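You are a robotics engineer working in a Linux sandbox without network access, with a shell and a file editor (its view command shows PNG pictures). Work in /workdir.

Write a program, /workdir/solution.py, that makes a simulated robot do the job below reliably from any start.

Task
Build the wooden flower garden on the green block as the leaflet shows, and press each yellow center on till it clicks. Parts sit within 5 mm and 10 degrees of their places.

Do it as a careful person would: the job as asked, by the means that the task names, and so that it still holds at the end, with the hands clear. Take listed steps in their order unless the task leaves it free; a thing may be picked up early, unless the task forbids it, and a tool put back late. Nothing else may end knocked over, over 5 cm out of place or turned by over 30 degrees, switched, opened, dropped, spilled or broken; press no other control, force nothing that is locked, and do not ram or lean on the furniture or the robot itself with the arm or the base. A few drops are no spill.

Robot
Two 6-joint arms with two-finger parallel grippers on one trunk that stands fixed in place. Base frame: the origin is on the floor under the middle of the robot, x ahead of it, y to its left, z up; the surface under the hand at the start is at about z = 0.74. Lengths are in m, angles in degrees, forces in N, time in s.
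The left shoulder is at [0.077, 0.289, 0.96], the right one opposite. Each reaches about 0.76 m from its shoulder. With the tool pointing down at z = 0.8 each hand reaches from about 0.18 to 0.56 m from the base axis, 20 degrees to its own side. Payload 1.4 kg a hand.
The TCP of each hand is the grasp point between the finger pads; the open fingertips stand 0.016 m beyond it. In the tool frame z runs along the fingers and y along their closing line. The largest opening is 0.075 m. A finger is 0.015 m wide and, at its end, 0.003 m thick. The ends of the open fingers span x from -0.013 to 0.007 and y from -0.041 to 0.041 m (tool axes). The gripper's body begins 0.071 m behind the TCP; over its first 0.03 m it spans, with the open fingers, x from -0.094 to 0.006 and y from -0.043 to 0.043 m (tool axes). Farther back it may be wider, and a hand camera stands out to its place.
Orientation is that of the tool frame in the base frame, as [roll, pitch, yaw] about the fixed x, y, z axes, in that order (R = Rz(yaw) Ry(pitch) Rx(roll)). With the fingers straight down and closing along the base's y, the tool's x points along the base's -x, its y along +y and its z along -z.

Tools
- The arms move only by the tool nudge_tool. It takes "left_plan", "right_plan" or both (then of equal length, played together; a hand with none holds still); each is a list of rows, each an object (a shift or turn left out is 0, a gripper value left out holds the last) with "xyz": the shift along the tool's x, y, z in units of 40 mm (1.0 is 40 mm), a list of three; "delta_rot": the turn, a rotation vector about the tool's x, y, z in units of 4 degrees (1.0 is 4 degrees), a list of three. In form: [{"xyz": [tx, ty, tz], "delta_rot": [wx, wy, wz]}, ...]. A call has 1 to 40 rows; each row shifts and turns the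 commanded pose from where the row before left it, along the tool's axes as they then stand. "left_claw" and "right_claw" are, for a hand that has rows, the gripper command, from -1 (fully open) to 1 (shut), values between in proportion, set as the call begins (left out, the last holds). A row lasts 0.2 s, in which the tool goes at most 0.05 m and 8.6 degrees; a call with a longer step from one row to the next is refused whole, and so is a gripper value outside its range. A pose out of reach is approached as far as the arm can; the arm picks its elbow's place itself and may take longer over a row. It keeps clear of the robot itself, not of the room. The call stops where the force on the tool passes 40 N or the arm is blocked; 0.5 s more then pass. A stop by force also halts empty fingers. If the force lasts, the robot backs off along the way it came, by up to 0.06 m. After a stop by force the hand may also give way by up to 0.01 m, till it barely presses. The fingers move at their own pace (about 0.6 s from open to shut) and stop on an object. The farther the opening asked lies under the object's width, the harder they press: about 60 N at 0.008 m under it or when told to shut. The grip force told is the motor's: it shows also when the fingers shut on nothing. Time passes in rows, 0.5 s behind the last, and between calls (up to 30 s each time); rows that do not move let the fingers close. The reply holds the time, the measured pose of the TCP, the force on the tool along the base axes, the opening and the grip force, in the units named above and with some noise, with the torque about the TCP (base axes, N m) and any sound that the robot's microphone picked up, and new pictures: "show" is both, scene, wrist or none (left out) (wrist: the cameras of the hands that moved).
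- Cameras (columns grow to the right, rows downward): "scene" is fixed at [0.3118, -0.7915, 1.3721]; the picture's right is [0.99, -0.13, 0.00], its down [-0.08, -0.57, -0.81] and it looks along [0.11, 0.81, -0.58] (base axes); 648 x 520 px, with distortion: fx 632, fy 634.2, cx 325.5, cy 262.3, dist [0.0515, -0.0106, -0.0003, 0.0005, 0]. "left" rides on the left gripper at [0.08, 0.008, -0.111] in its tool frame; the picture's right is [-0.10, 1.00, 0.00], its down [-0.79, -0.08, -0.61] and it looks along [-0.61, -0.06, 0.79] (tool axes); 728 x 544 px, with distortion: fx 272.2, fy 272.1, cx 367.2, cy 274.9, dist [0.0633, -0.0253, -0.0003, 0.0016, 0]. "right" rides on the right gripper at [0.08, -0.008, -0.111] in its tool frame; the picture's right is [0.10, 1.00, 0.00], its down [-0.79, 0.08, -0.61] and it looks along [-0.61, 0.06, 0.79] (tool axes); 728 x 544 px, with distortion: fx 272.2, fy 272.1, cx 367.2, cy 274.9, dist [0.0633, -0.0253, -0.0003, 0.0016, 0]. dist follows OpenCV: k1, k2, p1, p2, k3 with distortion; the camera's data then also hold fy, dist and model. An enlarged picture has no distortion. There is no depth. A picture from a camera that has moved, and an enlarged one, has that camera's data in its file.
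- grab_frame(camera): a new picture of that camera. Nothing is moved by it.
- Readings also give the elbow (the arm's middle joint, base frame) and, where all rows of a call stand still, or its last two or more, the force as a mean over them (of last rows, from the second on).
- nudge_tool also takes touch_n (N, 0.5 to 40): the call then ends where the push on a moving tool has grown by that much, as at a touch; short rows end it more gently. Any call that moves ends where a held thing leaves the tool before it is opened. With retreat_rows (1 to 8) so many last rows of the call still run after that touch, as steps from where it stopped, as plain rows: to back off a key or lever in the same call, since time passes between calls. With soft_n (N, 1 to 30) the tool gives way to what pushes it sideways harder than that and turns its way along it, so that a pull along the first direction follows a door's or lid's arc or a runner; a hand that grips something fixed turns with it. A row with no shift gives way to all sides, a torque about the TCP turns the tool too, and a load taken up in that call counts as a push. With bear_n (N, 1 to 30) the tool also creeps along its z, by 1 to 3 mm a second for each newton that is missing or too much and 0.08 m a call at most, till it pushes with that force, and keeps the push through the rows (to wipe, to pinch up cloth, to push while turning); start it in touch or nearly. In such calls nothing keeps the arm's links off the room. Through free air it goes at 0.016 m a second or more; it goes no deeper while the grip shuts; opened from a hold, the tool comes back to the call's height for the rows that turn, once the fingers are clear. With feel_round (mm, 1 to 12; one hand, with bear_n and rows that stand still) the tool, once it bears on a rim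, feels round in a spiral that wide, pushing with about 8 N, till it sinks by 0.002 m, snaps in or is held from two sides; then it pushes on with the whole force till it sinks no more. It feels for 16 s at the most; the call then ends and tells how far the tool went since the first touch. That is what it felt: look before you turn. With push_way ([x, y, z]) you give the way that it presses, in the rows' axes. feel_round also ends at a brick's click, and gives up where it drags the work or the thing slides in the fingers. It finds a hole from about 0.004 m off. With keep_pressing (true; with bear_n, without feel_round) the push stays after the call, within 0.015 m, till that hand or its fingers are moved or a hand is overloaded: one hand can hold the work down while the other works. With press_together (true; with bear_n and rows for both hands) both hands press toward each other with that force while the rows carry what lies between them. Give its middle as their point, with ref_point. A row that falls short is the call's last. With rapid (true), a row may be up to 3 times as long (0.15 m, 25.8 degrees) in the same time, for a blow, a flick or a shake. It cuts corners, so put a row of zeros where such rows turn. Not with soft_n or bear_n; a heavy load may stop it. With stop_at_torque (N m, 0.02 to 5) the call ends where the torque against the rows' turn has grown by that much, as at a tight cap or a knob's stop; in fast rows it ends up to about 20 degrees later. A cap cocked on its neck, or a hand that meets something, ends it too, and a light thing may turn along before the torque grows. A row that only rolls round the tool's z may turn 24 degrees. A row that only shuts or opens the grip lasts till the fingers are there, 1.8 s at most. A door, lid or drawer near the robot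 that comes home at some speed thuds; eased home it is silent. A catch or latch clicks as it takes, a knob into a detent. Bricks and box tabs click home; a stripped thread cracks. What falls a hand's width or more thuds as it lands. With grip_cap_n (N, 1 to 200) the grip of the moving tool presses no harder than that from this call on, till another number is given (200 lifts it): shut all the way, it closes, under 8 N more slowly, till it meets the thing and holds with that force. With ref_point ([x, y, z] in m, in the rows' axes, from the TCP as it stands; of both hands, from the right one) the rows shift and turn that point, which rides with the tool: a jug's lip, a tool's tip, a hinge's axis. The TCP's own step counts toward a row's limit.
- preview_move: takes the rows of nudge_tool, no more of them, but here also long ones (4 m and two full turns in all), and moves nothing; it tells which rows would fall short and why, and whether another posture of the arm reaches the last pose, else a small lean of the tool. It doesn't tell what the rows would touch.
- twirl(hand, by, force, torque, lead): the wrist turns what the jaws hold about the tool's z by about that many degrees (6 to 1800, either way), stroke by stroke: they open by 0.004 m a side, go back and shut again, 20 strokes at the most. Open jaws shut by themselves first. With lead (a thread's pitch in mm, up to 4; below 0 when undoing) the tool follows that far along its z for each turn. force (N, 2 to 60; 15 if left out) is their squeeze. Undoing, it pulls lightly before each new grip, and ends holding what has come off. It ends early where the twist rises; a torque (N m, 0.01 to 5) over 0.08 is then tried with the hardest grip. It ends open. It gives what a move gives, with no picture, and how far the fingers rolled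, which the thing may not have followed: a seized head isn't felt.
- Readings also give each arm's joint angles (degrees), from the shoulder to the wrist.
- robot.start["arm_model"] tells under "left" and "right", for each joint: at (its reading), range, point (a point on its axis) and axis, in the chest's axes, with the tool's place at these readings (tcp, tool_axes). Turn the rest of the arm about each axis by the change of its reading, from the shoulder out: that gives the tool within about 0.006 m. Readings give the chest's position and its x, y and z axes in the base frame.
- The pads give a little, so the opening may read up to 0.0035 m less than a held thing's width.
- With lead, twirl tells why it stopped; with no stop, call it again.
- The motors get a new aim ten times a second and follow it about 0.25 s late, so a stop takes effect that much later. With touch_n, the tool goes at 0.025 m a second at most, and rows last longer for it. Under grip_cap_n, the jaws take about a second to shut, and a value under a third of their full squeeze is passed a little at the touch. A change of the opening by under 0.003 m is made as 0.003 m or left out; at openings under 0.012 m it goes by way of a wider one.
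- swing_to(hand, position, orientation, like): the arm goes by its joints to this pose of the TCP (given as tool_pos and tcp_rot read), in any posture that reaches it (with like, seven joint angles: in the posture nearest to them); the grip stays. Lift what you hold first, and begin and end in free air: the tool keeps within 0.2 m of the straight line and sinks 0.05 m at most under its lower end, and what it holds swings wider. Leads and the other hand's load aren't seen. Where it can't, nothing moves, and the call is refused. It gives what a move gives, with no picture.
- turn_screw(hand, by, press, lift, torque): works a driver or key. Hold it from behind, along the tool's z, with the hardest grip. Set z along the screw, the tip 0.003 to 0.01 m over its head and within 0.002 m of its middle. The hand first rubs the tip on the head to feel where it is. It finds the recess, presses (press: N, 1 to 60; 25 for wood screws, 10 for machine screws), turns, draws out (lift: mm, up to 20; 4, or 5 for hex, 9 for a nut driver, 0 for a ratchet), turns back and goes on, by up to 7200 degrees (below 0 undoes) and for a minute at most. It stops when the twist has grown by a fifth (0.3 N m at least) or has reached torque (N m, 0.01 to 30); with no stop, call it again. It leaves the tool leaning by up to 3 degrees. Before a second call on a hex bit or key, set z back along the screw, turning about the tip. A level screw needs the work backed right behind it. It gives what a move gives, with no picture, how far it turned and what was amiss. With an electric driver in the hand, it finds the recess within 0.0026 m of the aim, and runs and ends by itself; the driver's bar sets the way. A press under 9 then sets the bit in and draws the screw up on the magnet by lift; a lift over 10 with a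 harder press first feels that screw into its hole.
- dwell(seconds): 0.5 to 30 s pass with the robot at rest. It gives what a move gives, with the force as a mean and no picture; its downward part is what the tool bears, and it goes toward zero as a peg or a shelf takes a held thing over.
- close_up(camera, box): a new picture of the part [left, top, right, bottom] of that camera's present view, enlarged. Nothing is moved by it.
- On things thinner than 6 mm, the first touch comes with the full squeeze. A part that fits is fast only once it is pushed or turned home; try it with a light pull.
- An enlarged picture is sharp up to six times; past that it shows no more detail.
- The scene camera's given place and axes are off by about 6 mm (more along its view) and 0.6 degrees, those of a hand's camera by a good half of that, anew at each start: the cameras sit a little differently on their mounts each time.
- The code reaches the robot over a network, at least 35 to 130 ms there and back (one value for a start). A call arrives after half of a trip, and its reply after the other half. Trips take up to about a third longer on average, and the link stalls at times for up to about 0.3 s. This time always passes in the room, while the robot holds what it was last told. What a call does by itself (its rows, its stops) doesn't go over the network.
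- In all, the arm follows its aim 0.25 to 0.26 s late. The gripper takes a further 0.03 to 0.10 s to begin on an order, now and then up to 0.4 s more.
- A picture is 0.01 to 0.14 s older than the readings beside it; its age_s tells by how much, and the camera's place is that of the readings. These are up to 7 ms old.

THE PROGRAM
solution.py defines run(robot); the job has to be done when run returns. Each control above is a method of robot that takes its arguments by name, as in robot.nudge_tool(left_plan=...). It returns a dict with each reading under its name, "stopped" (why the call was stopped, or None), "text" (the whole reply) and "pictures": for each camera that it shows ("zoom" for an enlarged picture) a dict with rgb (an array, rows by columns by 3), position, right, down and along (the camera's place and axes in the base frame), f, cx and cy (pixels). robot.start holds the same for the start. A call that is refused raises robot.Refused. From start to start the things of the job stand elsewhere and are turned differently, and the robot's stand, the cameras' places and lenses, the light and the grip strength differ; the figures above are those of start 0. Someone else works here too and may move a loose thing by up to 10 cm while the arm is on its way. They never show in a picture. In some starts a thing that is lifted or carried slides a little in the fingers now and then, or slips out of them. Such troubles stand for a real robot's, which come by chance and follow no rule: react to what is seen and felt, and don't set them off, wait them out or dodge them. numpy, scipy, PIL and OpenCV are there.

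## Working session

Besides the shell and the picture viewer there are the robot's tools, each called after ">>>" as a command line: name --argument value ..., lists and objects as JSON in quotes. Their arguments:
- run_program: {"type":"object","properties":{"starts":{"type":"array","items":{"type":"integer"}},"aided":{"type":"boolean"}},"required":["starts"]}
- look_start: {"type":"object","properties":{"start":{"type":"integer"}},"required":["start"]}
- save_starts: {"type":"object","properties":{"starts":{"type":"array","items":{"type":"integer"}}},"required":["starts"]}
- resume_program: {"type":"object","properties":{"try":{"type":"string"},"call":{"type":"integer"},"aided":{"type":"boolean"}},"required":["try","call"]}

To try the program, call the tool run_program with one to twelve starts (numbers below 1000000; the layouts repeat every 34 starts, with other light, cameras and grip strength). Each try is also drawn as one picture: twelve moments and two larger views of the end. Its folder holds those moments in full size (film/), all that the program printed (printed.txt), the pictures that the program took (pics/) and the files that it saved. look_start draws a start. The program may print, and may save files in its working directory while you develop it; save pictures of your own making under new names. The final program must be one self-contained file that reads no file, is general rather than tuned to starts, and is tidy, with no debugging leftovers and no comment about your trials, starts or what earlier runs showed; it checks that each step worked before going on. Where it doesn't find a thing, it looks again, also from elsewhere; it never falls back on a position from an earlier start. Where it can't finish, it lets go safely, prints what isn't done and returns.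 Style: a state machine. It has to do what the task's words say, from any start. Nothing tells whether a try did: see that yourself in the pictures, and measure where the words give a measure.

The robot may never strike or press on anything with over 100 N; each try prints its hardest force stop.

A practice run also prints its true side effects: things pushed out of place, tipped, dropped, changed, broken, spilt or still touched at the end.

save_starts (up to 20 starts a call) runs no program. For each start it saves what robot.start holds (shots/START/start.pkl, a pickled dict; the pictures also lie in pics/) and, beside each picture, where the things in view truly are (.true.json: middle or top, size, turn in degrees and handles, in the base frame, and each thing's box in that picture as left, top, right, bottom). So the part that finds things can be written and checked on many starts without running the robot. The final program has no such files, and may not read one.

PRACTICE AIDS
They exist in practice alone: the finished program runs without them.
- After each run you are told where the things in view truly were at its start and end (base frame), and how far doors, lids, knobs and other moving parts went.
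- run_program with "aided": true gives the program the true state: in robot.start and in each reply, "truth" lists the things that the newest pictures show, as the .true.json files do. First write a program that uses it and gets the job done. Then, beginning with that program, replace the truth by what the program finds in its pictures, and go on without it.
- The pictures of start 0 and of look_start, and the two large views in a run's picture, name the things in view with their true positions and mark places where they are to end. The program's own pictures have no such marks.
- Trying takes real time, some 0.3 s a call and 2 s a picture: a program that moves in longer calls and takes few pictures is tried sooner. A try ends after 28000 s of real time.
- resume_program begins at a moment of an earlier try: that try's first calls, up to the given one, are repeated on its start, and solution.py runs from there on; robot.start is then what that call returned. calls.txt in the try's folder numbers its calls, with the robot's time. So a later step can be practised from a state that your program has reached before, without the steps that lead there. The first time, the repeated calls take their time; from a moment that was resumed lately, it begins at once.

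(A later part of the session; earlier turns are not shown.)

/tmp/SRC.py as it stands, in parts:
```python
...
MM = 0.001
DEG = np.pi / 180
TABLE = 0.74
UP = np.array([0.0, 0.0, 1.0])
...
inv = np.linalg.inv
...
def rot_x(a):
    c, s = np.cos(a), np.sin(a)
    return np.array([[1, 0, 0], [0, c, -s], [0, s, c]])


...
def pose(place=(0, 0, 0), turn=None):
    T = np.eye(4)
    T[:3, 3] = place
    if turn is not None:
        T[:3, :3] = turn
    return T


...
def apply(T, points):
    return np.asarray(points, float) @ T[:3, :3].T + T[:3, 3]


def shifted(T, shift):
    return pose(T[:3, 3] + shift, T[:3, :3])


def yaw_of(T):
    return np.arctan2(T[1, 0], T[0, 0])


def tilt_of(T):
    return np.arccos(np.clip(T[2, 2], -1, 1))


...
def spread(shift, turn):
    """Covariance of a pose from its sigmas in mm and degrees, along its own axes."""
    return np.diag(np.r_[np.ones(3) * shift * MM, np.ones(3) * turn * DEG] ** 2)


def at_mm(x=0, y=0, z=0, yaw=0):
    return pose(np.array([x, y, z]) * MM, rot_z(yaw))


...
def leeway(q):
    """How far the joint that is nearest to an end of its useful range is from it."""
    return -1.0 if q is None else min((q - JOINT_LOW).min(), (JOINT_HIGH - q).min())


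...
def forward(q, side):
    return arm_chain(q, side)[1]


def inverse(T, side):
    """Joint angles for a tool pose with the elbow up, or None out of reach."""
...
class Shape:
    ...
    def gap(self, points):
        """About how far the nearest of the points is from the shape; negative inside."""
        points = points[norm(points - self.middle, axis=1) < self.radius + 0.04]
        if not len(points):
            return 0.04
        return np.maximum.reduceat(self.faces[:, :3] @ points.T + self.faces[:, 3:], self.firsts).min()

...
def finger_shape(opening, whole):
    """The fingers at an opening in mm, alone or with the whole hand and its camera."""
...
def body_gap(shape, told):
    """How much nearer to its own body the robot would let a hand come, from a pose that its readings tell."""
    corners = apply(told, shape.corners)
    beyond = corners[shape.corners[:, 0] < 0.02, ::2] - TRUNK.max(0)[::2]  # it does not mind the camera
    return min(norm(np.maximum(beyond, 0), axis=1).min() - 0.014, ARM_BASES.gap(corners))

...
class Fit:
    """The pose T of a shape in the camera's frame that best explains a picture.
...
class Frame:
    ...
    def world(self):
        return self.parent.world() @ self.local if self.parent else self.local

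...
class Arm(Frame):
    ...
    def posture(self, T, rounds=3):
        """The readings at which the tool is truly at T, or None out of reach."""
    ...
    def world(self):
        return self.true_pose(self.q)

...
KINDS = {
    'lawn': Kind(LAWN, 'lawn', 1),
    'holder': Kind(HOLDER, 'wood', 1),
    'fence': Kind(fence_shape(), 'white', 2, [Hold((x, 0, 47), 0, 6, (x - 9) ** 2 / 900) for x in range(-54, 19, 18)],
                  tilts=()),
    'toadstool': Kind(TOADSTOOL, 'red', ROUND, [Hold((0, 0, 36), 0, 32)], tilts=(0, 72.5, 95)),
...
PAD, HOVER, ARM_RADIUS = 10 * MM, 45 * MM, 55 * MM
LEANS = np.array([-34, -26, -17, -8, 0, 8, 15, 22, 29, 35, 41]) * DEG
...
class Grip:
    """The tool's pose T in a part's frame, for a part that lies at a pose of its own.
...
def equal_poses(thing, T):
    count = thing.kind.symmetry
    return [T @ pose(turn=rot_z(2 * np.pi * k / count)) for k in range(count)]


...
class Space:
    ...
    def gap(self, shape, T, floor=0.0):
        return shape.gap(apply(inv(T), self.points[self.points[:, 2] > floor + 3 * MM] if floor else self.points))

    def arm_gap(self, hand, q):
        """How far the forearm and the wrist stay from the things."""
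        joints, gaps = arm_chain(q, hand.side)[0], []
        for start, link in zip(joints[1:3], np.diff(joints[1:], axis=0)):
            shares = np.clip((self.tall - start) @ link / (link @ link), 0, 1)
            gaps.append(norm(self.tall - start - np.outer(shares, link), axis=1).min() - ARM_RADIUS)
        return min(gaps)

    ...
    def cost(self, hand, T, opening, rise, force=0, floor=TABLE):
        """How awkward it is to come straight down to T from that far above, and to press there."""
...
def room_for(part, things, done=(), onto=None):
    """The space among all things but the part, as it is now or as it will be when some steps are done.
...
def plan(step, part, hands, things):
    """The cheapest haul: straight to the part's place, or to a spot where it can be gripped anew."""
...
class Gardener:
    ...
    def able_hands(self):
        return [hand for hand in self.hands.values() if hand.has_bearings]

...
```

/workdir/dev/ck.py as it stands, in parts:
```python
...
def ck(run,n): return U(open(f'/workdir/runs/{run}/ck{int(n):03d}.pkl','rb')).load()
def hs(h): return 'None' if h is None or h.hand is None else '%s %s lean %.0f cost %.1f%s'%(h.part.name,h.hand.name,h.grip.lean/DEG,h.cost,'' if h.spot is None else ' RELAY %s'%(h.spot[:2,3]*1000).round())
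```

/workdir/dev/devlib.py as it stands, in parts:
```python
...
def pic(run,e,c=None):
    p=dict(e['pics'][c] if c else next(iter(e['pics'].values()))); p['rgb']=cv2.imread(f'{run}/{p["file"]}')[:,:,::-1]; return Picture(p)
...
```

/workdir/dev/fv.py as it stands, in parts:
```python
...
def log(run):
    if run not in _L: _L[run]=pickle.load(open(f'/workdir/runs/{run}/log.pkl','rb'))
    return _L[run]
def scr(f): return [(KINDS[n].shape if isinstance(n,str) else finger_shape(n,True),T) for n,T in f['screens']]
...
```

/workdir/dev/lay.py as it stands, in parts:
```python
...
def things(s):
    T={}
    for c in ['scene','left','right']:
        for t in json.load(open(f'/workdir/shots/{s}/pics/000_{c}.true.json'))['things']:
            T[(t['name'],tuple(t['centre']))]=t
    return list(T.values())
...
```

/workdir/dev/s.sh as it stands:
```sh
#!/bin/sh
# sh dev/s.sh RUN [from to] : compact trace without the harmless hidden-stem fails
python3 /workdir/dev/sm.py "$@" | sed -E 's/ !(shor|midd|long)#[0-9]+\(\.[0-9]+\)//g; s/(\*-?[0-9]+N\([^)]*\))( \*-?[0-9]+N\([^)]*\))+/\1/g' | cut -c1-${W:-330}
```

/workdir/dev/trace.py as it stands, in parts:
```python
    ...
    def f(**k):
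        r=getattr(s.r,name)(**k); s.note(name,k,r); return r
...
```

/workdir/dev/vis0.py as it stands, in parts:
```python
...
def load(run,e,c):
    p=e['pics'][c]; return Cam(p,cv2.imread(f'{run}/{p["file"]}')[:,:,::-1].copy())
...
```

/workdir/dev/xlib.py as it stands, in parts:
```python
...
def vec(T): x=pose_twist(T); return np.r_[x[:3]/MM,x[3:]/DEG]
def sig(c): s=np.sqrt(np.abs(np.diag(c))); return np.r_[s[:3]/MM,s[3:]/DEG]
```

```bash
cd /workdir; W=300 sh dev/s.sh 023_start30 | tail -12; echo; W=300 sh dev/s.sh 023_start13 | tail -14; python3 dev/at.py 023
```

```text
@188 leaf L 29 c2.5: S@196 (-1.7,1.3 t0)>0 {0/0 -1/-1}
@213 pink blossom L 22 c1.4: S@221 (-1.2,1.0 t0)>0 {0/1 -1/-1 -0/1}
@238 red blossom L 29 c1.6: S@246 (-0.4,-0.2 t0)>18X S@254 (-1.2,-1.1 t0)>18X S@266 (-1.3,1.2 t3)>0 {3/-0 !40/-1 0/-0}
@283 leaf R 29 c6.0: <STRAIGHTEN @290> {3/0 -1/-1 -4/0}
@297 purple blossom R 22 c1.9: S@305 (0.8,-0.7 t0)>0 {0/0 1/-1 -0/0}
@322 center R 8 x-1 c1.6: S@333 (1.1,-0.1 t0)>3 *14N(-0,2) {0/0 1/1 -0/0 1/2}
@358 center L 29 x-5 c2.8: S@368 (-1.3,-0.2 t4)>9X S@384 (-0.3,0.9 t3)>2 *15N(-2,-3) {3/-0 1/0 -4/0 0/1}
@405 center R -17 x3 c7.3: !cent#408(.46) <RECOVER @408 the center cannot be made out> <SEARCH @410>
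@412 center R -17 x3 c9.5: <RECOVER @412 there is no free way>
@412 center R -17 x3 c12.4: <RECOVER @412 there is no free way>
@412 center L -17 x3 c9.7: <SEARCH @414>
@417 center R -17 x3 c14.4: !cent#419(.52) <RECOVER @419 the center cannot be made out> <SEARCH @421> <RECOVER @422 the hand ran into something> <FINISH @425 t740>


@10 fence R 8 x17 c3.4: S@21 !fenc#22(.82) (-1.0,0.6 t0)>1 {0/0}
@53 toadstool R 0 x0 c2.7: S@62 (0.4,-0.4 t0)>15X S@73 (1.6,0.6 t0)>0 !toad#90(.63) {?} I@90 {1/0}
@92 long stem R 15 x-3 c0.6: S@106 (0.3,-0.8 t0)>0 {1/-1}
@134 middling stem R 8 x-1 c0.3: S@144 (-0.5,0.7 t0)>-1 {0/-0}
@157 short stem R 8 x-1 c0.3: S@167 (0.0,-0.7 t0)>0 {0/0}
@184 leaf R 8 c1.5: S@192 (1.0,-0.1 t0)>40X S@225 (1.1,0.1 t0)>56X S@238 (0.7,-1.2 t0)>39X S@259 !leaf#260(.54) S@261 !leaf#262(.54) S@263 !leaf#264(.55) S@265 !leaf#266(.52) S@267 !leaf#268(.56) S@269 !leaf#270(.55) S@271 !leaf#272(.56) <PUT_AWAY @272> <SET_DOWN @273> !leaf#274(.56)
@279 leaf R -8 x18 c3.4: S@287 (-1.2,-1.2 t0)>0 {0/-0 -0/-0}
@333 leaf R 8 c1.4: S@343 (-0.4,-1.7 t0)>-2 {0/0 -0/-1}
@364 leaf L 29 x-22 c6.0 RELAY:
@366 leaf L 41 c6.4 RELAY: <SEARCH @367> <SEARCH @372> <SEARCH @373> <FINISH @374 t672>
== fence 7 6
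 ok mean [-0.13 -0.14  2.97  0.06  0.07 -5.37] sd [ 0.16  0.33  0.53  0.42  0.32  0.53]
== toadstool 11 7
 ok mean [-0.19 -0.05  3.36  0.44 -0.02 -5.03] sd [ 0.23  0.39  0.50  0.67  0.28  1.08]
== stem 24 18
 ok mean [-0.13  0.09  3.57  0.09  0.18 -5.59] sd [ 0.32  0.31  0.60  0.40  0.23  0.95]
== leaf 21 21
 ok mean [ 0.05 -0.04  3.06  0.17  0.05 -5.16] sd [ 0.33  0.32  1.20  0.88  0.68  1.08]
== blossom 18 15
 ok mean [-0.14 -0.09  2.70  0.01 -0.34 -6.18] sd [ 0.27  0.31  0.58  0.54  0.83  1.06]
  X 023_start30 252 red l 29 [-0.40  0.00  3.50] [ 7.10 -0.50  0.10] 2.7
  X 023_start30 264 red l 29 [-0.30 -0.20  3.00] [ 6.70  0.30 -0.20] 2.6
  X 023_start8 440 pur l 35 [ 0.50 -0.20  3.50] [ 2.90  0.50  0.20] 0.2
== center 17 15
 ok mean [-0.05 -0.00  3.45 -0.04 -0.00 -5.69] sd [ 0.38  0.27  1.05  0.42  0.54  0.71]
  X 023_start30 382 cen l 29 [-0.40 -0.70  1.40] [ 3.00 -0.20 -0.40] 3.7
  X 023_start8 558 cen l 35 [-0.40 -0.20  2.60] [ 2.70  0.90 -0.30] 1.0
```

```bash
cd /workdir && export OMP_NUM_THREADS=1; cat dev/ck.py dev/why.py; ls runs/023_start13/*.pkl | tail -8; sed -n '/^APPROACH @364/,$p' runs/023_start13/trace.txt | cut -c1-170 | grep -v "fit .* stem\|fit leaf\|FAIL .* stem" | head -50
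```

```text
from devlib import *
import types,io
class Spy: 
    def __setstate__(s,d): pass
class U(pickle.Unpickler):
    def find_class(s,m,n):
        return globals()[n] if n in globals() and m.split('.')[0] not in('numpy','scipy','builtins','collections','copyreg','functools') else super().find_class(m,n)
def ck(run,n): return U(open(f'/workdir/runs/{run}/ck{int(n):03d}.pkl','rb')).load()
def hs(h): return 'None' if h is None or h.hand is None else '%s %s lean %.0f cost %.1f%s'%(h.part.name,h.hand.name,h.grip.lean/DEG,h.cost,'' if h.spot is None else ' RELAY %s'%(h.spot[:2,3]*1000).round())
from ck import *
def why(sp,hand,T,opening,rise,force=0):
    shape, error = finger_shape(round(opening / MM), True), hand.told @ inv(hand.world())
    heights = apply(T, shape.corners)[:, 2] - TABLE
    if heights.min() < 0.5 * MM: return ' t'
    if leeway(inverse(error @ T, hand.side)) < 0: return ' .'
    P = [hand.posture(shifted(T, up * UP), 1) for up in (0, rise)]
    if min(map(leeway, P)) < 3 * DEG: return ' .'
    g=min(sp.gap(shape, shifted(T, up * UP)) for up in np.linspace(0, 1.5 * rise, 4))
    if g<2*MM: return ' g'
    if sp.arm_gap(hand,P[0])<2*MM: return ' a'
    if min(body_gap(shape, forward(q, hand.side)) for q in P)<2*MM: return ' b'
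    if force:
        c=P[0] + push_torques(P[0], hand.side, 2 * PAD * UP, -force * UP) / STIFFNESS
        if leeway(c)<-3*DEG: return ' J'
        if body_gap(shape, forward(c, hand.side))<2*MM: return ' B'
    return '%2.0f'%min(sp.cost(hand,T,opening,rise,force),99)
def table(g,p,T,st=None,hold=0):
    sp=room_for(p,g.things)
    for lean in LEANS:
        row=''
        for h in g.able_hands():
            gr=Grip(p.kind.holds[hold],lean); how=(gr.slack, st.depth + 0.02, st.force) if st else (gr.wide, HOVER)
            row+=''.join(why(sp,h,pose(T[:3,3],rot_z(a*DEG))@gr.T,*how) for a in range(-180,180,15))+' |'
        print('%3.0f'%(lean/DEG),row)
if __name__=='__main__':
  for run,n in (('019_start3',509),('019_start11',430)):
    g=ck(run,n); st=next(s for s in g.steps if not s.part); p=next(p for p in g.things if p.name=='center' and not p.placed)
    for h in g.hands.values(): h.mishaps=[]
    print(run,st.goal()[:3,3]*1000); table(g,p,st.goal(),st)
  g=ck('019_start4',377); p=next(p for p in g.things if p.name=='center' and not p.placed); table(g,p,p.world())
runs/023_start13/ck333.pkl
runs/023_start13/ck364.pkl
runs/023_start13/ck366.pkl
runs/023_start13/ck367.pkl
runs/023_start13/ck372.pkl
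runs/023_start13/ck373.pkl
runs/023_start13/ck374.pkl
runs/023_start13/log.pkl
APPROACH @364 t630 leaf left lean 29 x-22 cost 6.0 RELAY
    #366 fit lawn f272 sup 0.98 n45 d[0.6 0.4 0.7 -0.1 -0.0 0.1] s[0.96 0.79 0.31 0.16 0.09 0.14]
    #366 FAIL leaf f272 sup 0.00 n0 d[0.0 0.0 0.0 -0.0 -0.0 -0.0] s[2.09 2.14 0.65 0.31 0.32 3.07]
    #366 FAIL leaf f272 sup 0.00 n0 d[0.0 0.0 0.0 -0.0 -0.0 -0.0] s[6.35 6.37 0.71 0.34 0.35 8.57]
    #366 FAIL leaf f272 sup 0.59 n20 d[-6.1 -2.2 -0.0 0.0 -0.0 -13.7] s[2.78 2.07 0.53 0.19 0.18 4.16]
    #366 FAIL leaf f272 sup 0.00 n0 d[0.0 -0.0 0.0 -0.0 -0.0 0.0] s[60.01 60.01 0.48 0.19 0.18 25.00]
    #366 FAIL leaf f272 sup 0.00 n0 d[0.0 0.0 0.0 -0.0 0.0 -0.0] s[60.01 60.01 0.94 0.19 0.19 25.00]
CHOOSE @366 t640
     #.PPPP###PPP?###
APPROACH @366 t640 leaf left lean 41 x-0 cost 6.4 RELAY
    #367 FAIL lawn f272 sup 0.00 n0 d[0.0 0.0 -0.0 -0.0 -0.0 -0.0] s[1.33 1.30 1.72 0.23 0.24 0.18]
    #367 FAIL leaf f272 sup 0.00 n0 d[0.0 -0.0 0.0 -0.0 -0.0 -0.0] s[2.16 2.09 0.69 0.30 0.26 3.03]
    #367 FAIL leaf f272 sup 0.02 n1 d[-0.0 -0.0 0.0 0.0 0.0 -0.0] s[6.38 6.35 0.75 0.33 0.30 8.56]
CHOOSE @367 t648
     #.PPPP###PPP?###
SEARCH @367 t648
    #369 fit lawn f272 sup 0.81 n121 d[-0.1 -0.0 -0.0 0.0 -0.0 -0.0] s[0.22 0.14 0.26 0.09 0.09 0.08]
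    #369 FAIL leaf f272 sup 0.00 n0 d[-0.0 0.0 0.0 -0.0 -0.0 0.0] s[0.62 0.91 0.47 0.18 0.17 0.63]
    #370 fit lawn f272 sup 0.97 n120 d[-0.5 -1.0 -0.2 -0.1 0.1 -0.0] s[0.17 0.15 0.26 0.09 0.09 0.07]
    #370 FAIL leaf f272 sup 0.00 n0 d[0.0 0.0 -0.0 -0.0 0.0 0.0] s[0.65 0.91 0.48 0.18 0.17 0.63]
    #371 fit lawn f272 sup 0.99 n92 d[0.1 -1.2 0.0 -0.1 0.0 0.0] s[0.13 0.10 0.28 0.09 0.09 0.06]
    #371 FAIL leaf f272 sup 0.00 n0 d[0.0 0.0 0.0 0.0 -0.0 -0.0] s[0.62 0.90 0.47 0.18 0.17 0.63]
    #372 fit lawn f272 sup 0.98 n83 d[0.3 0.5 0.1 0.1 -0.1 -0.0] s[0.14 0.07 0.28 0.09 0.09 0.06]
CHOOSE @372 t667
     ##PPPP###PPP####
SEARCH @372 t667
    #373 fit lawn f272 sup 0.85 n117 d[-0.0 -0.3 -0.1 -0.0 -0.0 0.0] s[0.26 0.14 0.26 0.09 0.09 0.07]
    #373 FAIL leaf f272 sup 0.00 n0 d[0.0 0.0 0.0 0.0 -0.0 0.0] s[0.40 0.58 0.44 0.18 0.17 0.54]
CHOOSE @373 t670
     ##PPPP###PPP####
SEARCH @373 t670
    #374 fit lawn f272 sup 0.86 n125 d[-0.1 -0.2 -0.1 -0.0 -0.0 0.0] s[0.20 0.12 0.21 0.09 0.08 0.07]
    #374 FAIL leaf f272 sup 0.00 n0 d[0.0 -0.0 0.0 0.0 -0.0 -0.0] s[0.38 0.57 0.42 0.18 0.17 0.54]
CHOOSE @374 t672
     ##PPPP###PPP####
FINISH @374 t672
```

```bash
cd /workdir && export OMP_NUM_THREADS=1; cat > dev/q1.py <<'EOF'
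from ck import *
def why(sp,hand,T,opening,rise,force=0,floor=TABLE):
    shape, error = finger_shape(round(opening / MM), True), hand.told @ inv(hand.world())
    heights = apply(T, shape.corners)[:, 2] - floor
    if heights.min() < 0.5 * MM: return ' t'
    if leeway(inverse(error @ T, hand.side)) < 0: return ' .'
    P = [hand.posture(shifted(T, up * UP), 1) for up in (0, rise)]
    if min(map(leeway, P)) < 3 * DEG: return ' ,'
    g=min(sp.gap(shape, shifted(T, up * UP),floor) for up in np.linspace(0, 1.5 * rise, 4))
    if g<2*MM: return ' g'
    if sp.arm_gap(hand,P[0])<2*MM: return ' a'
    if min(body_gap(shape, forward(q, hand.side)) for q in P)<2*MM: return ' b'
    return '%2.0f'%min(sp.cost(hand,T,opening,rise,force,floor),99)
def picks(g,p,leans=None):
    sp=room_for(p,g.things); T=p.world(); print(p.name,T[:3,3]*1000,yaw_of(T)/DEG,tilt_of(T)/DEG)
    for lean in (LEANS if leans is None else leans):
        row=''
        for h in g.able_hands():
            for hold in p.kind.holds:
                gr=Grip(hold,lean,p.shape,T)
                row+=''.join(why(sp,h,S@gr.T,gr.wide,HOVER,0,apply(T,p.shape.points)[:,2].min()) for S in equal_poses(p,T))+' |'
            row+='|'
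        print('%3.0f'%(lean/DEG),row)
if __name__=='__main__':
    g=ck(sys.argv[1],sys.argv[2]); p=[p for p in g.things if p.name==sys.argv[3] and not p.placed][-1]
    picks(g,p,np.r_[LEANS,48*DEG])
    st=next(s for s in g.steps if not s.part); print(hs(plan(st,p,g.able_hands(),g.things)))
    print([(m[:3,3]*1000).round() for h in g.hands.values() for m in h.mishaps])
EOF
python3 dev/q1.py 023_start13 374 leaf; python3 dev/q1.py 023_start30 405 center; sed -n '/^APPROACH @405/,$p' runs/023_start30/trace.txt | cut -c1-250 | grep -v "fit lawn" | head -40
```

```text
leaf [ 638.39   80.96  739.89] 109.42711457905587 0.024751261850949224
-34  . . | . . | . . || . . | . . | . . ||
-26  . . | . . | . . || . . | . . | . . ||
-17  . . | . . | . . || . . | . . | . . ||
 -8  . . | . . | . . || . . | . . | . . ||
  0  . . | . . | . . || . . | . . | . . ||
  8  . . | . . | . . || . . | . . | . . ||
 15  . . | . . | . . || . . | . . | . . ||
 22  . . | . . | . . || . . | . . | . . ||
 29  . . | . . | . . || . . | . . | . . ||
 35  . . | . . | . . || . . | . . | . . ||
 41  . . | . . | . . || . , | . . | . , ||
 48  . . | . . | . . || . 2 | . , | . 4 ||
leaf right lean 15 cost 1001.2
[array([ 301.00, -164.00,  810.00])]
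center [ 194.49   44.86  740.22] -14.921103778027764 0.015564766512522204
-34  g g , . . . . . . , . . . . . . . . . . . g g g || g g g b b b . . . . . . . . . . , , g g g g g g ||
-26  g g g 8 , . . . g g , . . . . . . . . . . , g g || g g g b b b . . . . . . . . . . , g g g b g g g ||
-17  g g 4 6 b b b g g g g , , , , . . . . . . . g g || g g 5 b b b . . . . . . , , , , , g g g b g g g ||
 -8  g g10 5 b b b g g g g g g g , . . . . . . . g g || g g10 b b b . . . . . . . g g g g g g g b g g g ||
  0  g1112 b b b g g g g g g g g . . . . . . . . b b || g b b b b , . . . . . . . g g g g g g g g b b b ||
  8  g g g g g g g g g g g g g g . . . . . . . . g g || g g g g g . . . . . . . . g g g g g g g g g g g ||
 15  g g g g g g g g g g g g g g . . . . . . . . , g || g g g g g . . . . . . . . , g g g g g g g g g g ||
 22  g g g g g g g g g g g g g , . . . . . . . . . g || g g g g , . . . . . . . . . g g g g g g g g g g ||
 29  g g g g g g g g g g g g g . . . . . . . . . . g || g g g g . . . . . . . . . . g g g g g g , , g g ||
 35  g g g g g g g g g g g g g . . . . . . . . . . g || g g g g . . . . . . . . . . , g g g g , , . , g ||
 41  g g g g g g g g g g g g g . . . . . . . . . . , || , , , , . . . . . . . . . . . b g g , . . . . , ||
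 48  , , , g g g g g g g g g . . . . . . . . . . . . || , , , . . . . . . . . . . . . b b b , . . . . . ||
center right lean -17 cost 7.3
[array([ 441.00, -129.00,  766.00])]
APPROACH @405 t687 center right lean -17 x3 cost 7.3
    #407 FAIL center f272 sup 0.52 n11 d[0.4 -1.9 -0.0 -0.0 0.0 -0.0] s[0.41 0.37 0.53 0.25 0.24 4.48]
    #407 FAIL center f272 sup 0.52 n11 d[0.4 -2.0 -0.0 -0.0 -0.0 -0.1] s[0.43 0.37 0.61 0.30 0.29 8.41]
    #408 FAIL center f1632 sup 0.46 n59 d[0.5 -1.6 0.0 -0.0 0.0 -0.0] s[0.19 0.15 0.61 0.29 0.29 4.15]
RECOVER @408 t699 the center cannot be made out
    #410 FAIL center f272 sup 0.00 n0 d[0.0 0.0 0.0 0.0 0.0 0.0] s[60.01 60.01 0.42 0.18 0.19 25.00]
    #410 FAIL center f272 sup 0.00 n0 d[0.0 0.0 0.0 0.0 0.0 0.0] s[60.02 60.01 0.44 0.18 0.19 25.00]
    #410 FAIL center f272 sup 0.63 n12 d[-1.5 0.6 -0.0 0.0 -0.0 0.2] s[0.47 0.40 0.50 0.18 0.19 17.55]
    #410 FAIL center f272 sup 0.00 n0 d[0.0 -0.0 0.0 0.0 0.0 0.0] s[60.01 60.01 0.43 0.18 0.19 25.00]
CHOOSE @410 t701
     ##PPPPPPPPPPPPP.
SEARCH @410 t701
    #411 fit center f272 sup 0.86 n12 d[0.5 2.9 -0.0 0.0 0.0 -13.0] s[0.22 0.39 0.48 0.18 0.18 10.90]
    #411 fit center f272 sup 0.86 n12 d[0.6 2.9 -0.0 0.0 0.0 -20.5] s[0.20 0.36 0.48 0.18 0.18 9.79]
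    #412 fit center f272 sup 1.00 n14 d[0.1 -0.0 -0.1 -0.0 -0.0 -3.9] s[0.18 0.39 0.43 0.18 0.18 7.42]
CHOOSE @412 t706
     ##PPPPPPPPPPPPP#
APPROACH @412 t706 center right lean -17 x3 cost 9.5
RECOVER @412 t706 there is no free way
    #412 fit center f272 sup 1.00 n14 d[0.0 0.0 -0.0 0.0 -0.0 -0.9] s[0.17 0.38 0.42 0.18 0.18 5.94]
CHOOSE @412 t706
     ##PPPPPPPPPPPPP#
APPROACH @412 t706 center right lean -17 x3 cost 12.4
RECOVER @412 t706 there is no free way
    #412 fit center f272 sup 1.00 n14 d[-0.0 0.0 -0.0 0.0 -0.0 -1.3] s[0.16 0.36 0.41 0.18 0.18 4.98]
CHOOSE @412 t706
     ##PPPPPPPPPPPPP#
APPROACH @412 t706 center left lean -17 x3 cost 9.7
    #414 FAIL center f272 sup 0.33 n7 d[-0.1 -0.4 0.0 -0.0 0.0 -0.0] s[1.21 1.28 0.58 0.24 0.24 5.79]
    #414 FAIL center f272 sup 0.33 n7 d[0.1 -1.1 0.0 -0.0 0.0 -0.1] s[0.85 1.11 0.66 0.28 0.29 9.76]
    #414 FAIL center f272 sup 0.00 n0 d[0.0 -0.0 0.0 -0.0 -0.0 0.0] s[60.01 60.01 0.45 0.19 0.20 25.00]
    #414 FAIL center f272 sup 0.00 n0 d[0.0 -0.0 -0.0 -0.0 -0.0 0.0] s[60.01 60.01 0.42 0.19 0.20 25.00]
    #414 FAIL center f272 sup 0.00 n0 d[0.0 -0.0 0.0 -0.0 -0.0 0.0] s[60.01 60.01 0.44 0.19 0.20 25.00]
    #414 FAIL center f272 sup 0.00 n0 d[0.0 -0.0 0.0 -0.0 -0.0 0.0] s[60.01 60.01 0.44 0.19 0.20 25.00]
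CHOOSE @414 t716
     ##PPPPPPPPPPPPP.
SEARCH @414 t716
    #416 fit center f272 sup 0.93 n13 d[0.7 3.7 -1.0 0.9 1.3 -8.8] s[0.39 1.79 3.41 5.67 2.61 7.59]
    #416 fit center f272 sup 1.00 n14 d[-1.8 -1.1 1.5 -1.5 -8.9 7.9] s[1.10 0.21 4.12 2.11 4.53 8.46]
    #416 fit center f272 sup 0.93 n13 d[-2.1 0.7 -0.5 -3.3 -10.0 7.7] s[0.67 1.67 4.27 5.67 3.79 11.50]
```

```bash
cd /workdir && export OMP_NUM_THREADS=1; rm -f dev/t1.png; python3 dev/fv.py -w 520 023_start30:407:center 023_start30:408:center 023_start30:414:center 023_start13:260:leaf 023_start13:264:leaf 023_start13:274:leaf; sed -n '/^APPROACH @417/,$p' runs/023_start30/trace.txt | cut -c1-330 | grep -v "fit \|FAIL" | head -20
```

```text
023_start30:407:center center sup 0.52 n11 [ 0.37 -2.01 -0.00 -0.00 -0.00 -0.09]
023_start30:408:center center sup 0.46 n59 [ 0.52 -1.57  0.04 -0.02  0.00 -0.04]
023_start30:414:center center sup 0.00 n0 [ 0.00 -0.00  0.00 -0.00 -0.00  0.00]
023_start13:260:leaf leaf sup 0.55 n167 [ 0.07 -0.27  1.27  0.12 -0.11  0.25]
023_start13:264:leaf leaf sup 0.55 n199 [-0.01 -0.24  0.69 -0.02 -0.21  0.08]
023_start13:274:leaf leaf sup 0.56 n199 [ 0.02 -0.28  1.00 -0.21 -0.25  0.14]
APPROACH @417 t727 center right lean -17 x3 cost 14.4
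RECOVER @419 t732 the center cannot be made out
CHOOSE @421 t735
     ##PPPPPPPPPPPPP.
SEARCH @421 t735
    @422 t739 off [193.6 37.1 830.3] F [0.8 -0.2 0.0] op 37.0 sq 0 STOP 
RECOVER @422 t739 the hand ran into something
    @423 t740 off [192.5 35.4 831.5] F [-1.1 -0.6 0.5] op 37.0 sq 0 STOP 
CHOOSE @425 t740
     ##PPPPPPPPPPPPP?
FINISH @425 t740
```

View /workdir/dev/t1.png

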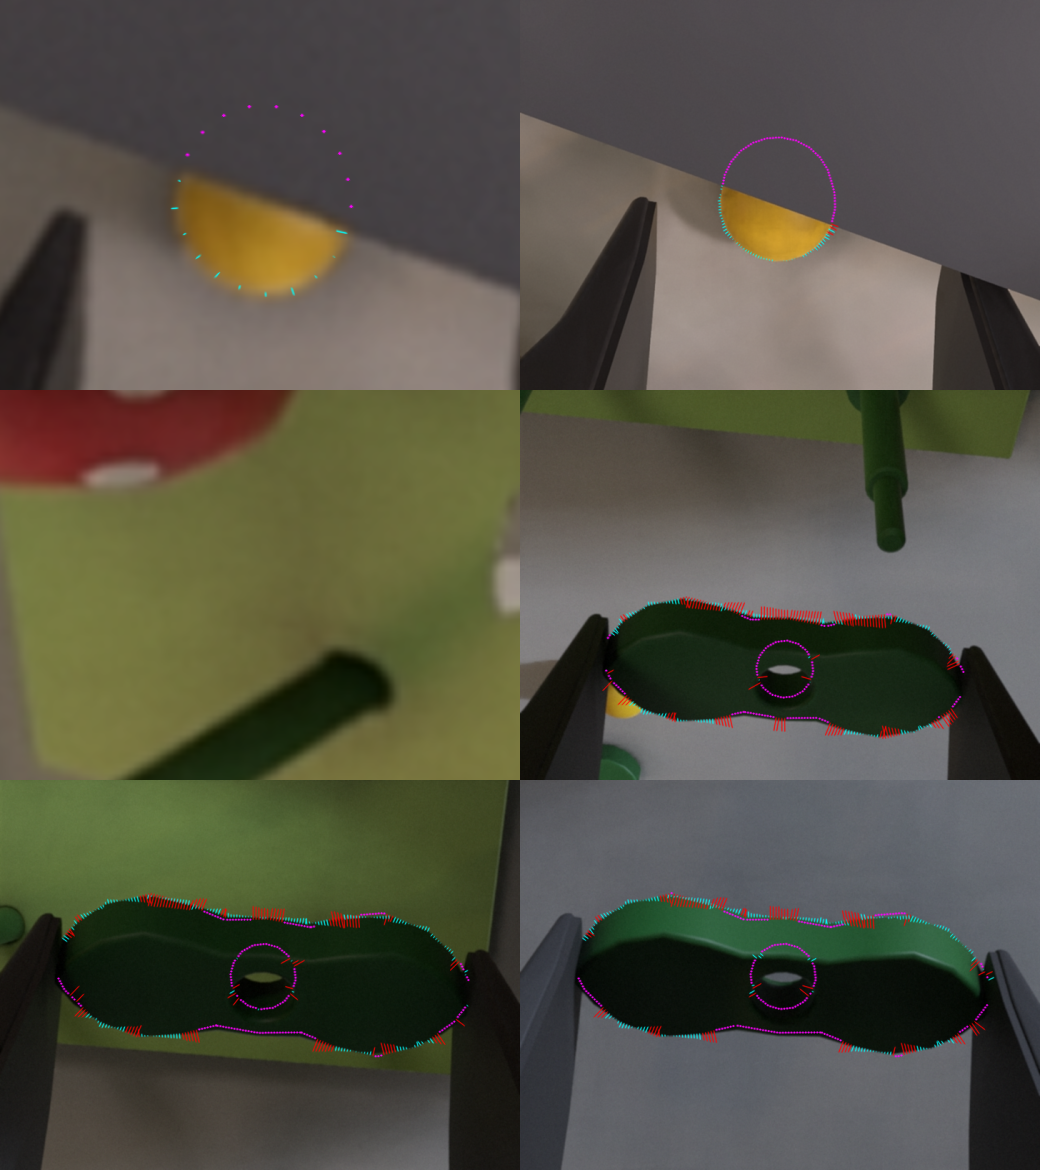

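```bash
cd /workdir && export OMP_NUM_THREADS=1; cat > /tmp/q.py <<'EOF'
import sys; sys.path.insert(0,'/workdir/dev')
from ck import *
L=pickle.load(open('runs/023_start30/log.pkl','rb')); g=ck('023_start30',405); p=g.things[-1]
e=L[407]; f=[x for x in e['extra']['fits'] if x['name']=='center'][0]
cam=p.world()@inv(f['guess']); print('cam',cam[:3,3]*1000)
print(e['pics'].keys(), [ (k,type(v)) for k,v in next(iter(e['pics'].values())).items()][:12])
c=apply(p.world(),[0,0,.009]); e=cam[:3,3]
for z in (.86,.84,.824): print(z, (e+(c-e)*(e[2]-z)/(e[2]-c[2]))*1000)
EOF
python3 /tmp/q.py; sed -n '/^APPROACH @184/,/^SIGHT @238/p' runs/023_start13/trace.txt | grep -v "fit lawn\|FAIL .* stem\|fit [a-z]* stem f272\|fit toad\|fit fence" | cut -c1-125 | awk 'NR<75'
```

```text
cam [ 156.62   27.78  939.19]
dict_keys(['right']) [('position', <class 'numpy.ndarray'>), ('right', <class 'numpy.ndarray'>), ('down', <class 'numpy.ndarray'>), ('along', <class 'numpy.ndarray'>), ('f', <class 'float'>), ('cx', <class 'float'>), ('cy', <class 'float'>), ('fy', <class 'float'>), ('dist', <class 'numpy.ndarray'>), ('model', <class 'str'>), ('age_s', <class 'float'>), ('file', <class 'str'>)]
0.86 [ 172.41   34.90  860.00]
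0.84 [ 176.39   36.70  840.00]
0.824 [ 179.58   38.14  824.00]
APPROACH @184 t336 leaf right lean 8 x-0 cost 1.5
    #185 fit leaf f272 sup 0.98 n60 d[-0.4 -0.3 -0.3 0.0 0.0 -0.1] s[0.12 0.26 0.41 0.24 0.23 0.30]
    #186 fit leaf f1644 sup 0.97 n446 d[0.0 0.1 -0.3 -0.4 0.1 0.1] s[0.04 0.14 0.24 0.18 0.22 0.14]
GRIP @186 t341
    @187 t343 off [352.3 4.1 795.2] F [0.0 -1.2 1.2] op 75.0 sq 0  
    @188 t345 off [352.4 6.6 757.8] F [0.6 0.1 2.7] op 75.0 sq 0  
    #189 fit leaf f272 sup 0.90 n72 d[0.0 -0.3 -0.1 0.1 -0.1 -0.1] s[0.13 0.30 0.34 0.21 0.22 0.20]
    @190 t347 off [352.2 6.7 757.5] F [-0.7 -0.9 2.6] op 58.5 sq 54  
    @191 t349 off [-142.8 106.2 -8.6] F [-1.7 -0.4 -0.2] op 58.5 sq 54  
CARRY @191 t349
SIGHT @192 t351
    #193 fit leaf f1231 sup 0.82 n307 d[-0.1 0.5 -1.1 0.1 0.2 0.1] s[0.05 0.23 0.25 0.30 0.31 0.29]
    #193 fit leaf f1231 sup 0.84 n319 d[-0.1 0.7 -1.2 0.2 0.5 0.3] s[0.06 0.23 0.26 0.31 0.41 0.38]
    #193 fit short stem f1231 sup 1.00 n100 d[0.3 0.2 -0.0 -0.1 -0.2 -0.0] s[0.07 0.16 0.25 0.10 0.05 0.11]
    #192 fit leaf f272 sup 0.73 n52 d[-0.0 -0.0 -0.2 -0.0 -0.0 -0.0] s[0.12 0.24 0.27 0.31 0.31 0.31]
LINE_UP @193 t351
    @194 t356 off [1.4 0.1 73.6] F [0.5 1.6 0.0] op 58.5 sq 54  
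    @195 t357 off [0.6 -0.0 63.0] F [-0.1 -0.8 0.4] op 58.5 sq 54  
    #197 fit leaf f1518 sup 0.85 n373 d[-0.0 -0.0 0.1 -0.1 0.1 0.1] s[0.05 0.17 0.20 0.24 0.26 0.24]
    #197 fit short stem f1518 sup 1.00 n107 d[-0.0 -0.2 -0.1 -0.0 -0.1 0.0] s[0.06 0.16 0.23 0.11 0.05 0.11]
ENTER @197 t357
    =off [1.0 -0.1 63.1] tilt 0.2
    @198 t360 off [0.2 1.5 73.3] F [0.3 0.7 -0.9] op 58.5 sq 54  
    @199 t361 off [0.6 -1.1 61.5] F [1.5 0.6 1.2] op 58.5 sq 54  
    @200 t362 off [0.6 -0.0 71.5] F [-0.2 0.4 -0.2] op 58.5 sq 54  
    @201 t364 off [0.2 0.2 61.8] F [1.3 -0.3 0.3] op 58.5 sq 54  
    @202 t365 off [0.2 -0.1 55.4] F [-0.5 -0.1 0.5] op 58.5 sq 54  
    @203 t366 off [-0.6 0.1 45.6] F [-0.2 -0.2 1.5] op 58.5 sq 54  
    @204 t368 off [-0.6 2.2 40.1] F [0.5 0.0 3.7] op 58.5 sq 54  
    @205 t369 off [1.4 0.3 52.0] F [0.0 0.5 -0.8] op 58.5 sq 54  
    @206 t370 off [0.3 -0.6 45.1] F [0.0 -1.0 1.4] op 58.5 sq 54  
    @207 t372 off [-1.8 1.7 39.9] F [-0.4 -0.5 4.2] op 58.5 sq 54  
    @208 t373 off [1.1 -1.4 51.3] F [-1.0 0.5 -0.8] op 58.5 sq 54  
    @209 t374 off [0.3 -1.2 44.2] F [0.1 -0.5 0.4] op 58.5 sq 54  
    @210 t376 off [-0.4 1.1 52.1] F [-0.6 0.6 -0.5] op 58.5 sq 54  
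    @211 t377 off [0.1 -0.4 45.2] F [0.5 -0.4 0.9] op 58.5 sq 54  
    @212 t379 off [-0.8 3.3 39.9] F [1.3 0.0 5.4] op 58.5 sq 54  
    @213 t380 off [-0.1 0.7 52.0] F [-1.3 -0.7 -0.3] op 58.5 sq 54  
    @214 t381 off [-0.2 -1.1 45.4] F [-0.6 -0.4 0.0] op 58.5 sq 54  
    @215 t382 off [0.6 -0.7 51.3] F [0.1 -0.2 -1.9] op 58.5 sq 55  
    @216 t384 off [-0.2 0.8 45.2] F [-0.2 0.1 -0.2] op 58.5 sq 54  
    @217 t385 off [-1.1 2.5 39.8] F [0.2 0.2 6.7] op 58.5 sq 54  
    @218 t386 off [0.6 -0.2 52.3] F [0.1 0.5 0.1] op 58.5 sq 54  
    @219 t388 off [-0.2 -0.5 45.3] F [0.7 -0.3 0.2] op 58.5 sq 54  
    @220 t389 off [-1.2 2.3 39.9] F [0.5 0.9 4.2] op 58.5 sq 54  
    @221 t390 off [0.6 -0.5 51.2] F [-0.2 -0.4 -1.1] op 58.5 sq 54  
    @222 t392 off [-0.5 -0.5 44.3] F [0.6 -0.3 0.2] op 58.5 sq 54  
    @223 t393 off [-0.8 3.2 40.2] F [0.6 -0.1 5.8] op 58.5 sq 54  
BACK_OUT @223 t393
CARRY @224 t395
SIGHT @225 t396
    #225 fit leaf f272 sup 0.77 n55 d[-0.0 0.4 -0.7 0.2 0.0 0.2] s[0.14 0.48 0.52 0.72 0.40 0.50]
    #225 fit leaf f272 sup 0.97 n67 d[-0.1 2.3 -2.5 1.6 0.6 0.6] s[0.17 0.65 0.76 0.80 1.02 0.87]
    #225 FAIL leaf f272 sup 0.91 n61 d[0.2 -0.8 4.1 33.3 -0.1 -0.1] s[0.19 0.18 0.96 1.09 1.38 0.32]
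    #226 fit leaf f1237 sup 0.90 n336 d[0.1 -1.3 1.7 -0.9 -0.2 -0.3] s[0.07 0.25 0.28 0.29 0.46 0.41]
    #226 fit leaf f1237 sup 0.82 n309 d[0.0 -2.0 2.3 -1.4 -0.2 -0.4] s[0.06 0.24 0.27 0.31 0.45 0.41]
    #226 fit short stem f1237 sup 1.00 n100 d[0.1 -0.3 -0.1 -0.3 -0.1 0.0] s[0.07 0.16 0.26 0.10 0.05 0.11]
    #225 fit leaf f272 sup 0.87 n59 d[-0.0 0.0 -0.2 0.0 0.0 0.1] s[0.11 0.25 0.28 0.29 0.45 0.40]
LINE_UP @226 t396
    @227 t402 off [0.7 -2.7 71.9] F [1.8 0.2 0.4] op 58.5 sq 54  
    @228 t403 off [0.8 0.4 64.3] F [0.1 -1.0 1.1] op 58.5 sq 54  
    #230 fit leaf f1529 sup 0.87 n383 d[0.1 -0.3 0.4 -0.3 -0.0 -0.1] s[0.06 0.19 0.22 0.24 0.33 0.30]
    #230 fit short stem f1529 sup 0.99 n103 d[0.1 -0.1 -0.1 -0.0 -0.0 0.0] s[0.06 0.16 0.23 0.11 0.05 0.11]
ENTER @230 t403
    =off [1.1 0.1 64.7] tilt 0.1
    @231 t405 off [1.0 0.7 72.2] F [-0.1 -1.1 0.1] op 58.5 sq 54  
    @232 t406 off [-0.3 0.5 63.1] F [-0.8 -0.9 0.9] op 58.5 sq 54  
    @233 t407 off [-0.2 0.3 72.2] F [-0.4 0.5 -1.2] op 58.5 sq 54  
    @234 t409 off [0.3 -0.0 63.5] F [-0.1 1.0 0.4] op 58.5 sq 54  
    @235 t410 off [-0.3 3.3 57.2] F [-0.9 0.6 4.7] op 58.5 sq 54  
    @236 t412 off [-1.3 10.1 56.3] F [-1.6 0.5 9.9] op 58.5 sq 54  
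BACK_OUT @236 t412
CARRY @237 t414
SIGHT @238 t415
```

```bash
cd /workdir && export OMP_NUM_THREADS=1; rm -f dev/t1.png; cat dev/fv.py; python3 dev/fv.py -w 620 023_start13:193:leaf 023_start13:226:leaf 023_start13:344:leaf 023_start30:407
```

```text
# python3 dev/fv.py [-w WIDTH] RUN:N[:name] ...  redo logged fits with the current code and draw them
from devlib import *
_L={}
def log(run):
    if run not in _L: _L[run]=pickle.load(open(f'/workdir/runs/{run}/log.pkl','rb'))
    return _L[run]
def scr(f): return [(KINDS[n].shape if isinstance(n,str) else finger_shape(n,True),T) for n,T in f['screens']]
def refit(run,n,f,P=None,**k):
    P=P or pic('/workdir/runs/'+run,log(run)[n]); return Fit(P,KINDS[f['name']].shape,f['guess'],f['prior'],scr(f),**k)
if __name__=='__main__':
    A=sys.argv[1:]; W=480
    if A[0]=='-w': W=int(A[1]); A=A[2:]
    ims=[]
    for a in A:
        run,n,*nm=a.split(':'); n=int(n); e=log(run)[n]; P=pic('/workdir/runs/'+run,e)
        fs=[f for f in e['extra'].get('fits',[]) if not nm or nm[0] in f['name']]; fs=list({f['name']:f for f in fs}.values())
        F=[refit(run,n,f,P,start=f['T'] if np.trace(f['prior'][:3,:3])>4e-4 else None) for f in fs]
        for f,x in zip(fs,F): print(a,f['name'],'sup %.2f n%d'%(x.support,x.count),vec(inv(x.guess)@x.T))
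        crop=(0,0,P.width,P.height)
        if nm and fs and P.f<300:
            px=P.project(apply(F[0].T,KINDS[fs[0]['name']].shape.points)); c=(px.max(0)+px.min(0))/2; r=max(np.ptp(px,axis=0).max()*.6,30); c=np.clip(c,[r*4/3,r],[P.width-r*4/3,P.height-r]); crop=(c[0]-r*4/3,c[1]-r,c[0]+r*4/3,c[1]+r)
        k=max(1,round(W/(crop[2]-crop[0])))
        ims.append(cv2.resize(draw(P,fits=F,scale=k,crop=crop),(W,W*3//4),interpolation=cv2.INTER_AREA))
    c=min(len(ims),max(1,1460//W)); ims+=[ims[0]*0]*(-len(ims)%c)
    cv2.imwrite('/workdir/dev/t1.png',np.vstack([np.hstack(ims[i:i+c]) for i in range(0,len(ims),c)]))
023_start13:193:leaf leaf sup 0.83 n316 [-0.06  0.64 -1.22  0.11  0.58  0.39]
023_start13:226:leaf leaf sup 0.82 n307 [ 0.03 -2.02  2.35 -1.45 -0.21 -0.35]
023_start13:344:leaf leaf sup 0.83 n317 [-0.07  0.55 -0.60 -0.04  0.45  0.52]
023_start30:407 lawn sup 1.00 n101 [-0.23  0.56 -0.17  0.15  0.04  0.02]
023_start30:407 center sup 0.52 n11 [ 0.37 -2.01 -0.00 -0.00 -0.00 -0.09]
```

View /workdir/dev/t1.png

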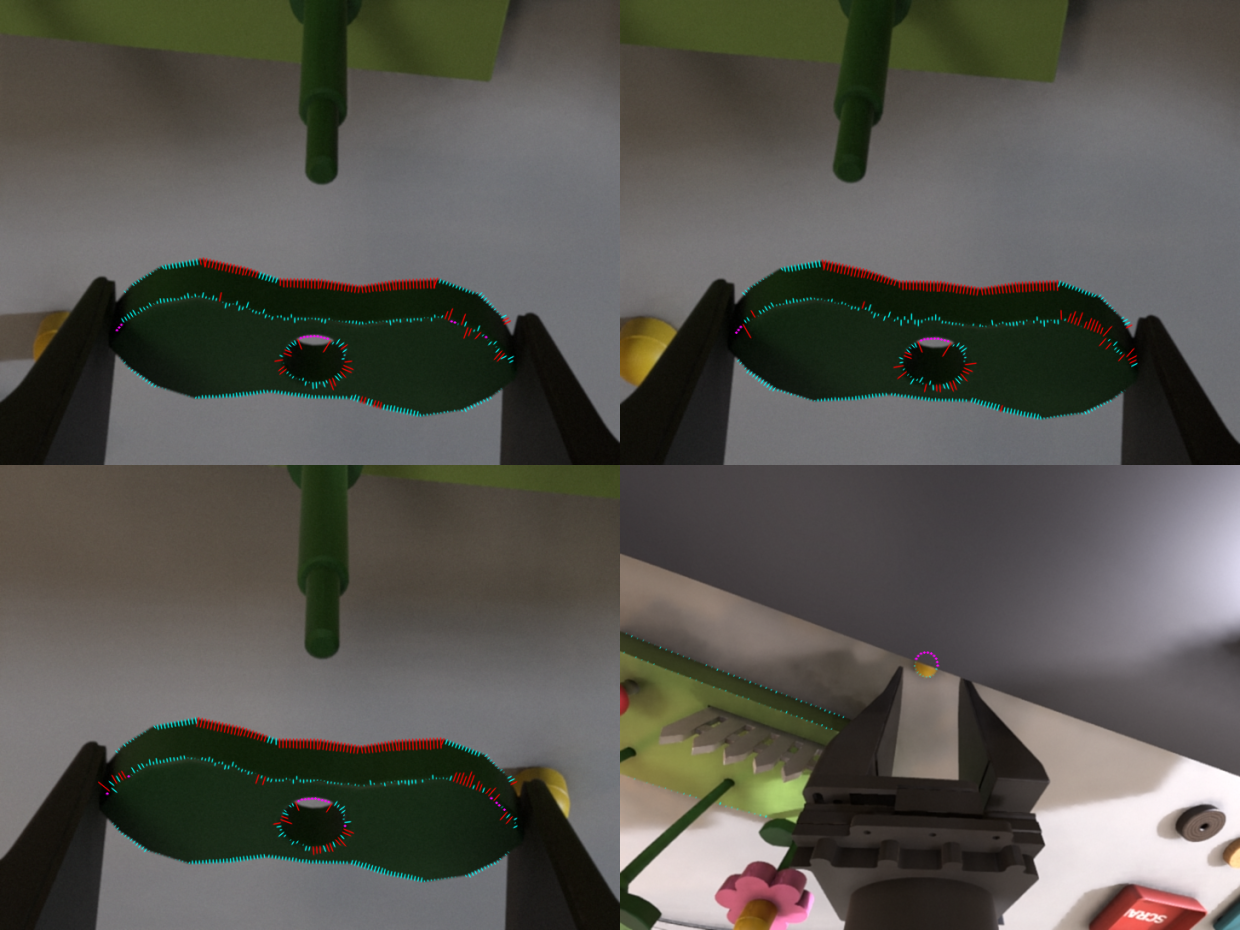

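```bash
cd /workdir && export OMP_NUM_THREADS=1; cat > dev/q2.py <<'EOF'
from fv import *
for run,n in (('023_start13',193),('023_start13',226),('023_start13',344),('023_start13',239),('023_start13',260)):
    e=log(run)[n]; P=pic('/workdir/runs/'+run,e); f=[f for f in e['extra']['fits'] if f['name']=='leaf'][-1]
    print(run,n,'prior',sig(f['prior']))
    cov=spread([1,2,2],[15,1,4])
    for roll in (-30,-20,-12,-6,-3,0,3,6,12,20,30):
        st=f['T']@at_mm(z=4.5)@pose(turn=rot_x(roll*DEG))@at_mm(z=-4.5)
        x=Fit(P,KINDS['leaf'].shape,f['guess'],cov,scr(f),st,spread(.7,2))
        print('  %3d -> %.2f n%d'%(roll,x.support,x.count),vec(inv(f['guess'])@x.T).round(1))
EOF
python3 dev/q2.py | awk '/prior/||$3>0.78'
```

```text
023_start13 193 prior [ 0.41  2.29  2.27  2.81  0.90  6.80]
  -30 -> 0.93 n333 [-0.10  0.70 -1.20 -0.10  0.40  0.50]
  -20 -> 0.83 n316 [-0.10  0.60 -1.20  0.10  0.60  0.40]
  -12 -> 0.84 n315 [-0.10  0.60 -1.20  0.10  0.60  0.40]
   -6 -> 0.84 n315 [-0.10  0.60 -1.20  0.10  0.60  0.40]
   -3 -> 0.84 n315 [-0.10  0.60 -1.20  0.10  0.60  0.40]
    0 -> 0.83 n313 [-0.10  0.60 -1.20  0.10  0.60  0.40]
    3 -> 0.83 n314 [-0.10  0.60 -1.20  0.10  0.60  0.40]
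    6 -> 0.83 n315 [-0.10  0.60 -1.20  0.10  0.60  0.40]
   12 -> 0.83 n315 [-0.10  0.60 -1.20  0.10  0.60  0.40]
023_start13 226 prior [ 0.57  2.18  2.16  2.64  1.30  6.15]
  -30 -> 1.00 n319 [-0.00 -2.50  2.90 -3.80 -0.40 -0.50]
  -20 -> 0.82 n306 [ 0.00 -2.00  2.30 -1.40 -0.10 -0.30]
  -12 -> 0.82 n309 [ 0.00 -2.00  2.30 -1.40 -0.10 -0.30]
   -6 -> 0.82 n308 [ 0.00 -2.00  2.30 -1.40 -0.10 -0.30]
   -3 -> 0.82 n308 [ 0.00 -2.00  2.30 -1.40 -0.10 -0.30]
    0 -> 0.82 n307 [ 0.00 -2.00  2.30 -1.40 -0.10 -0.30]
    3 -> 0.82 n307 [ 0.00 -2.00  2.30 -1.40 -0.10 -0.30]
    6 -> 0.82 n308 [ 0.00 -2.00  2.30 -1.40 -0.10 -0.30]
   12 -> 0.82 n306 [ 0.00 -2.00  2.30 -1.40 -0.10 -0.30]
023_start13 344 prior [ 0.38  2.29  2.26  2.81  0.90  6.80]
  -30 -> 1.00 n361 [-0.10  0.10 -0.10 -2.40  0.40  0.40]
  -20 -> 0.83 n320 [-0.10  0.50 -0.60 -0.00  0.50  0.50]
  -12 -> 0.83 n319 [-0.10  0.50 -0.60 -0.00  0.50  0.50]
   -6 -> 0.83 n319 [-0.10  0.50 -0.60 -0.00  0.50  0.60]
   -3 -> 0.83 n320 [-0.10  0.50 -0.60 -0.00  0.50  0.50]
    0 -> 0.83 n319 [-0.10  0.50 -0.60 -0.00  0.50  0.60]
    3 -> 0.83 n320 [-0.10  0.50 -0.60 -0.00  0.50  0.50]
    6 -> 0.83 n319 [-0.10  0.50 -0.60 -0.00  0.50  0.50]
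   12 -> 0.83 n320 [-0.10  0.50 -0.60 -0.00  0.50  0.50]
023_start13 239 prior [ 0.46  2.12  2.08  2.62  0.92  6.11]
  -30 -> 1.00 n383 [-0.00 -1.30  1.60 -3.00 -0.30 -0.50]
  -20 -> 0.84 n360 [ 0.00 -0.70  1.00 -0.90  0.20 -0.10]
  -12 -> 0.84 n359 [ 0.00 -0.70  1.00 -0.90  0.20 -0.10]
   -6 -> 0.84 n359 [ 0.00 -0.70  1.00 -0.90  0.20 -0.10]
   -3 -> 0.84 n360 [ 0.00 -0.70  1.00 -0.90  0.20 -0.10]
    0 -> 0.84 n361 [ 0.00 -0.70  1.00 -0.90  0.20 -0.10]
    3 -> 0.84 n359 [ 0.00 -0.70  1.00 -0.90  0.20 -0.10]
    6 -> 0.84 n361 [ 0.00 -0.70  1.00 -0.90  0.20 -0.10]
   12 -> 0.84 n363 [ 0.00 -0.70  1.00 -0.90  0.20 -0.10]
023_start13 260 prior [ 0.46  2.05  2.22  2.74  2.81  6.10]
  -30 -> 0.86 n336 [  0.00  -2.20  -1.20 -35.90   0.50   0.50]
```

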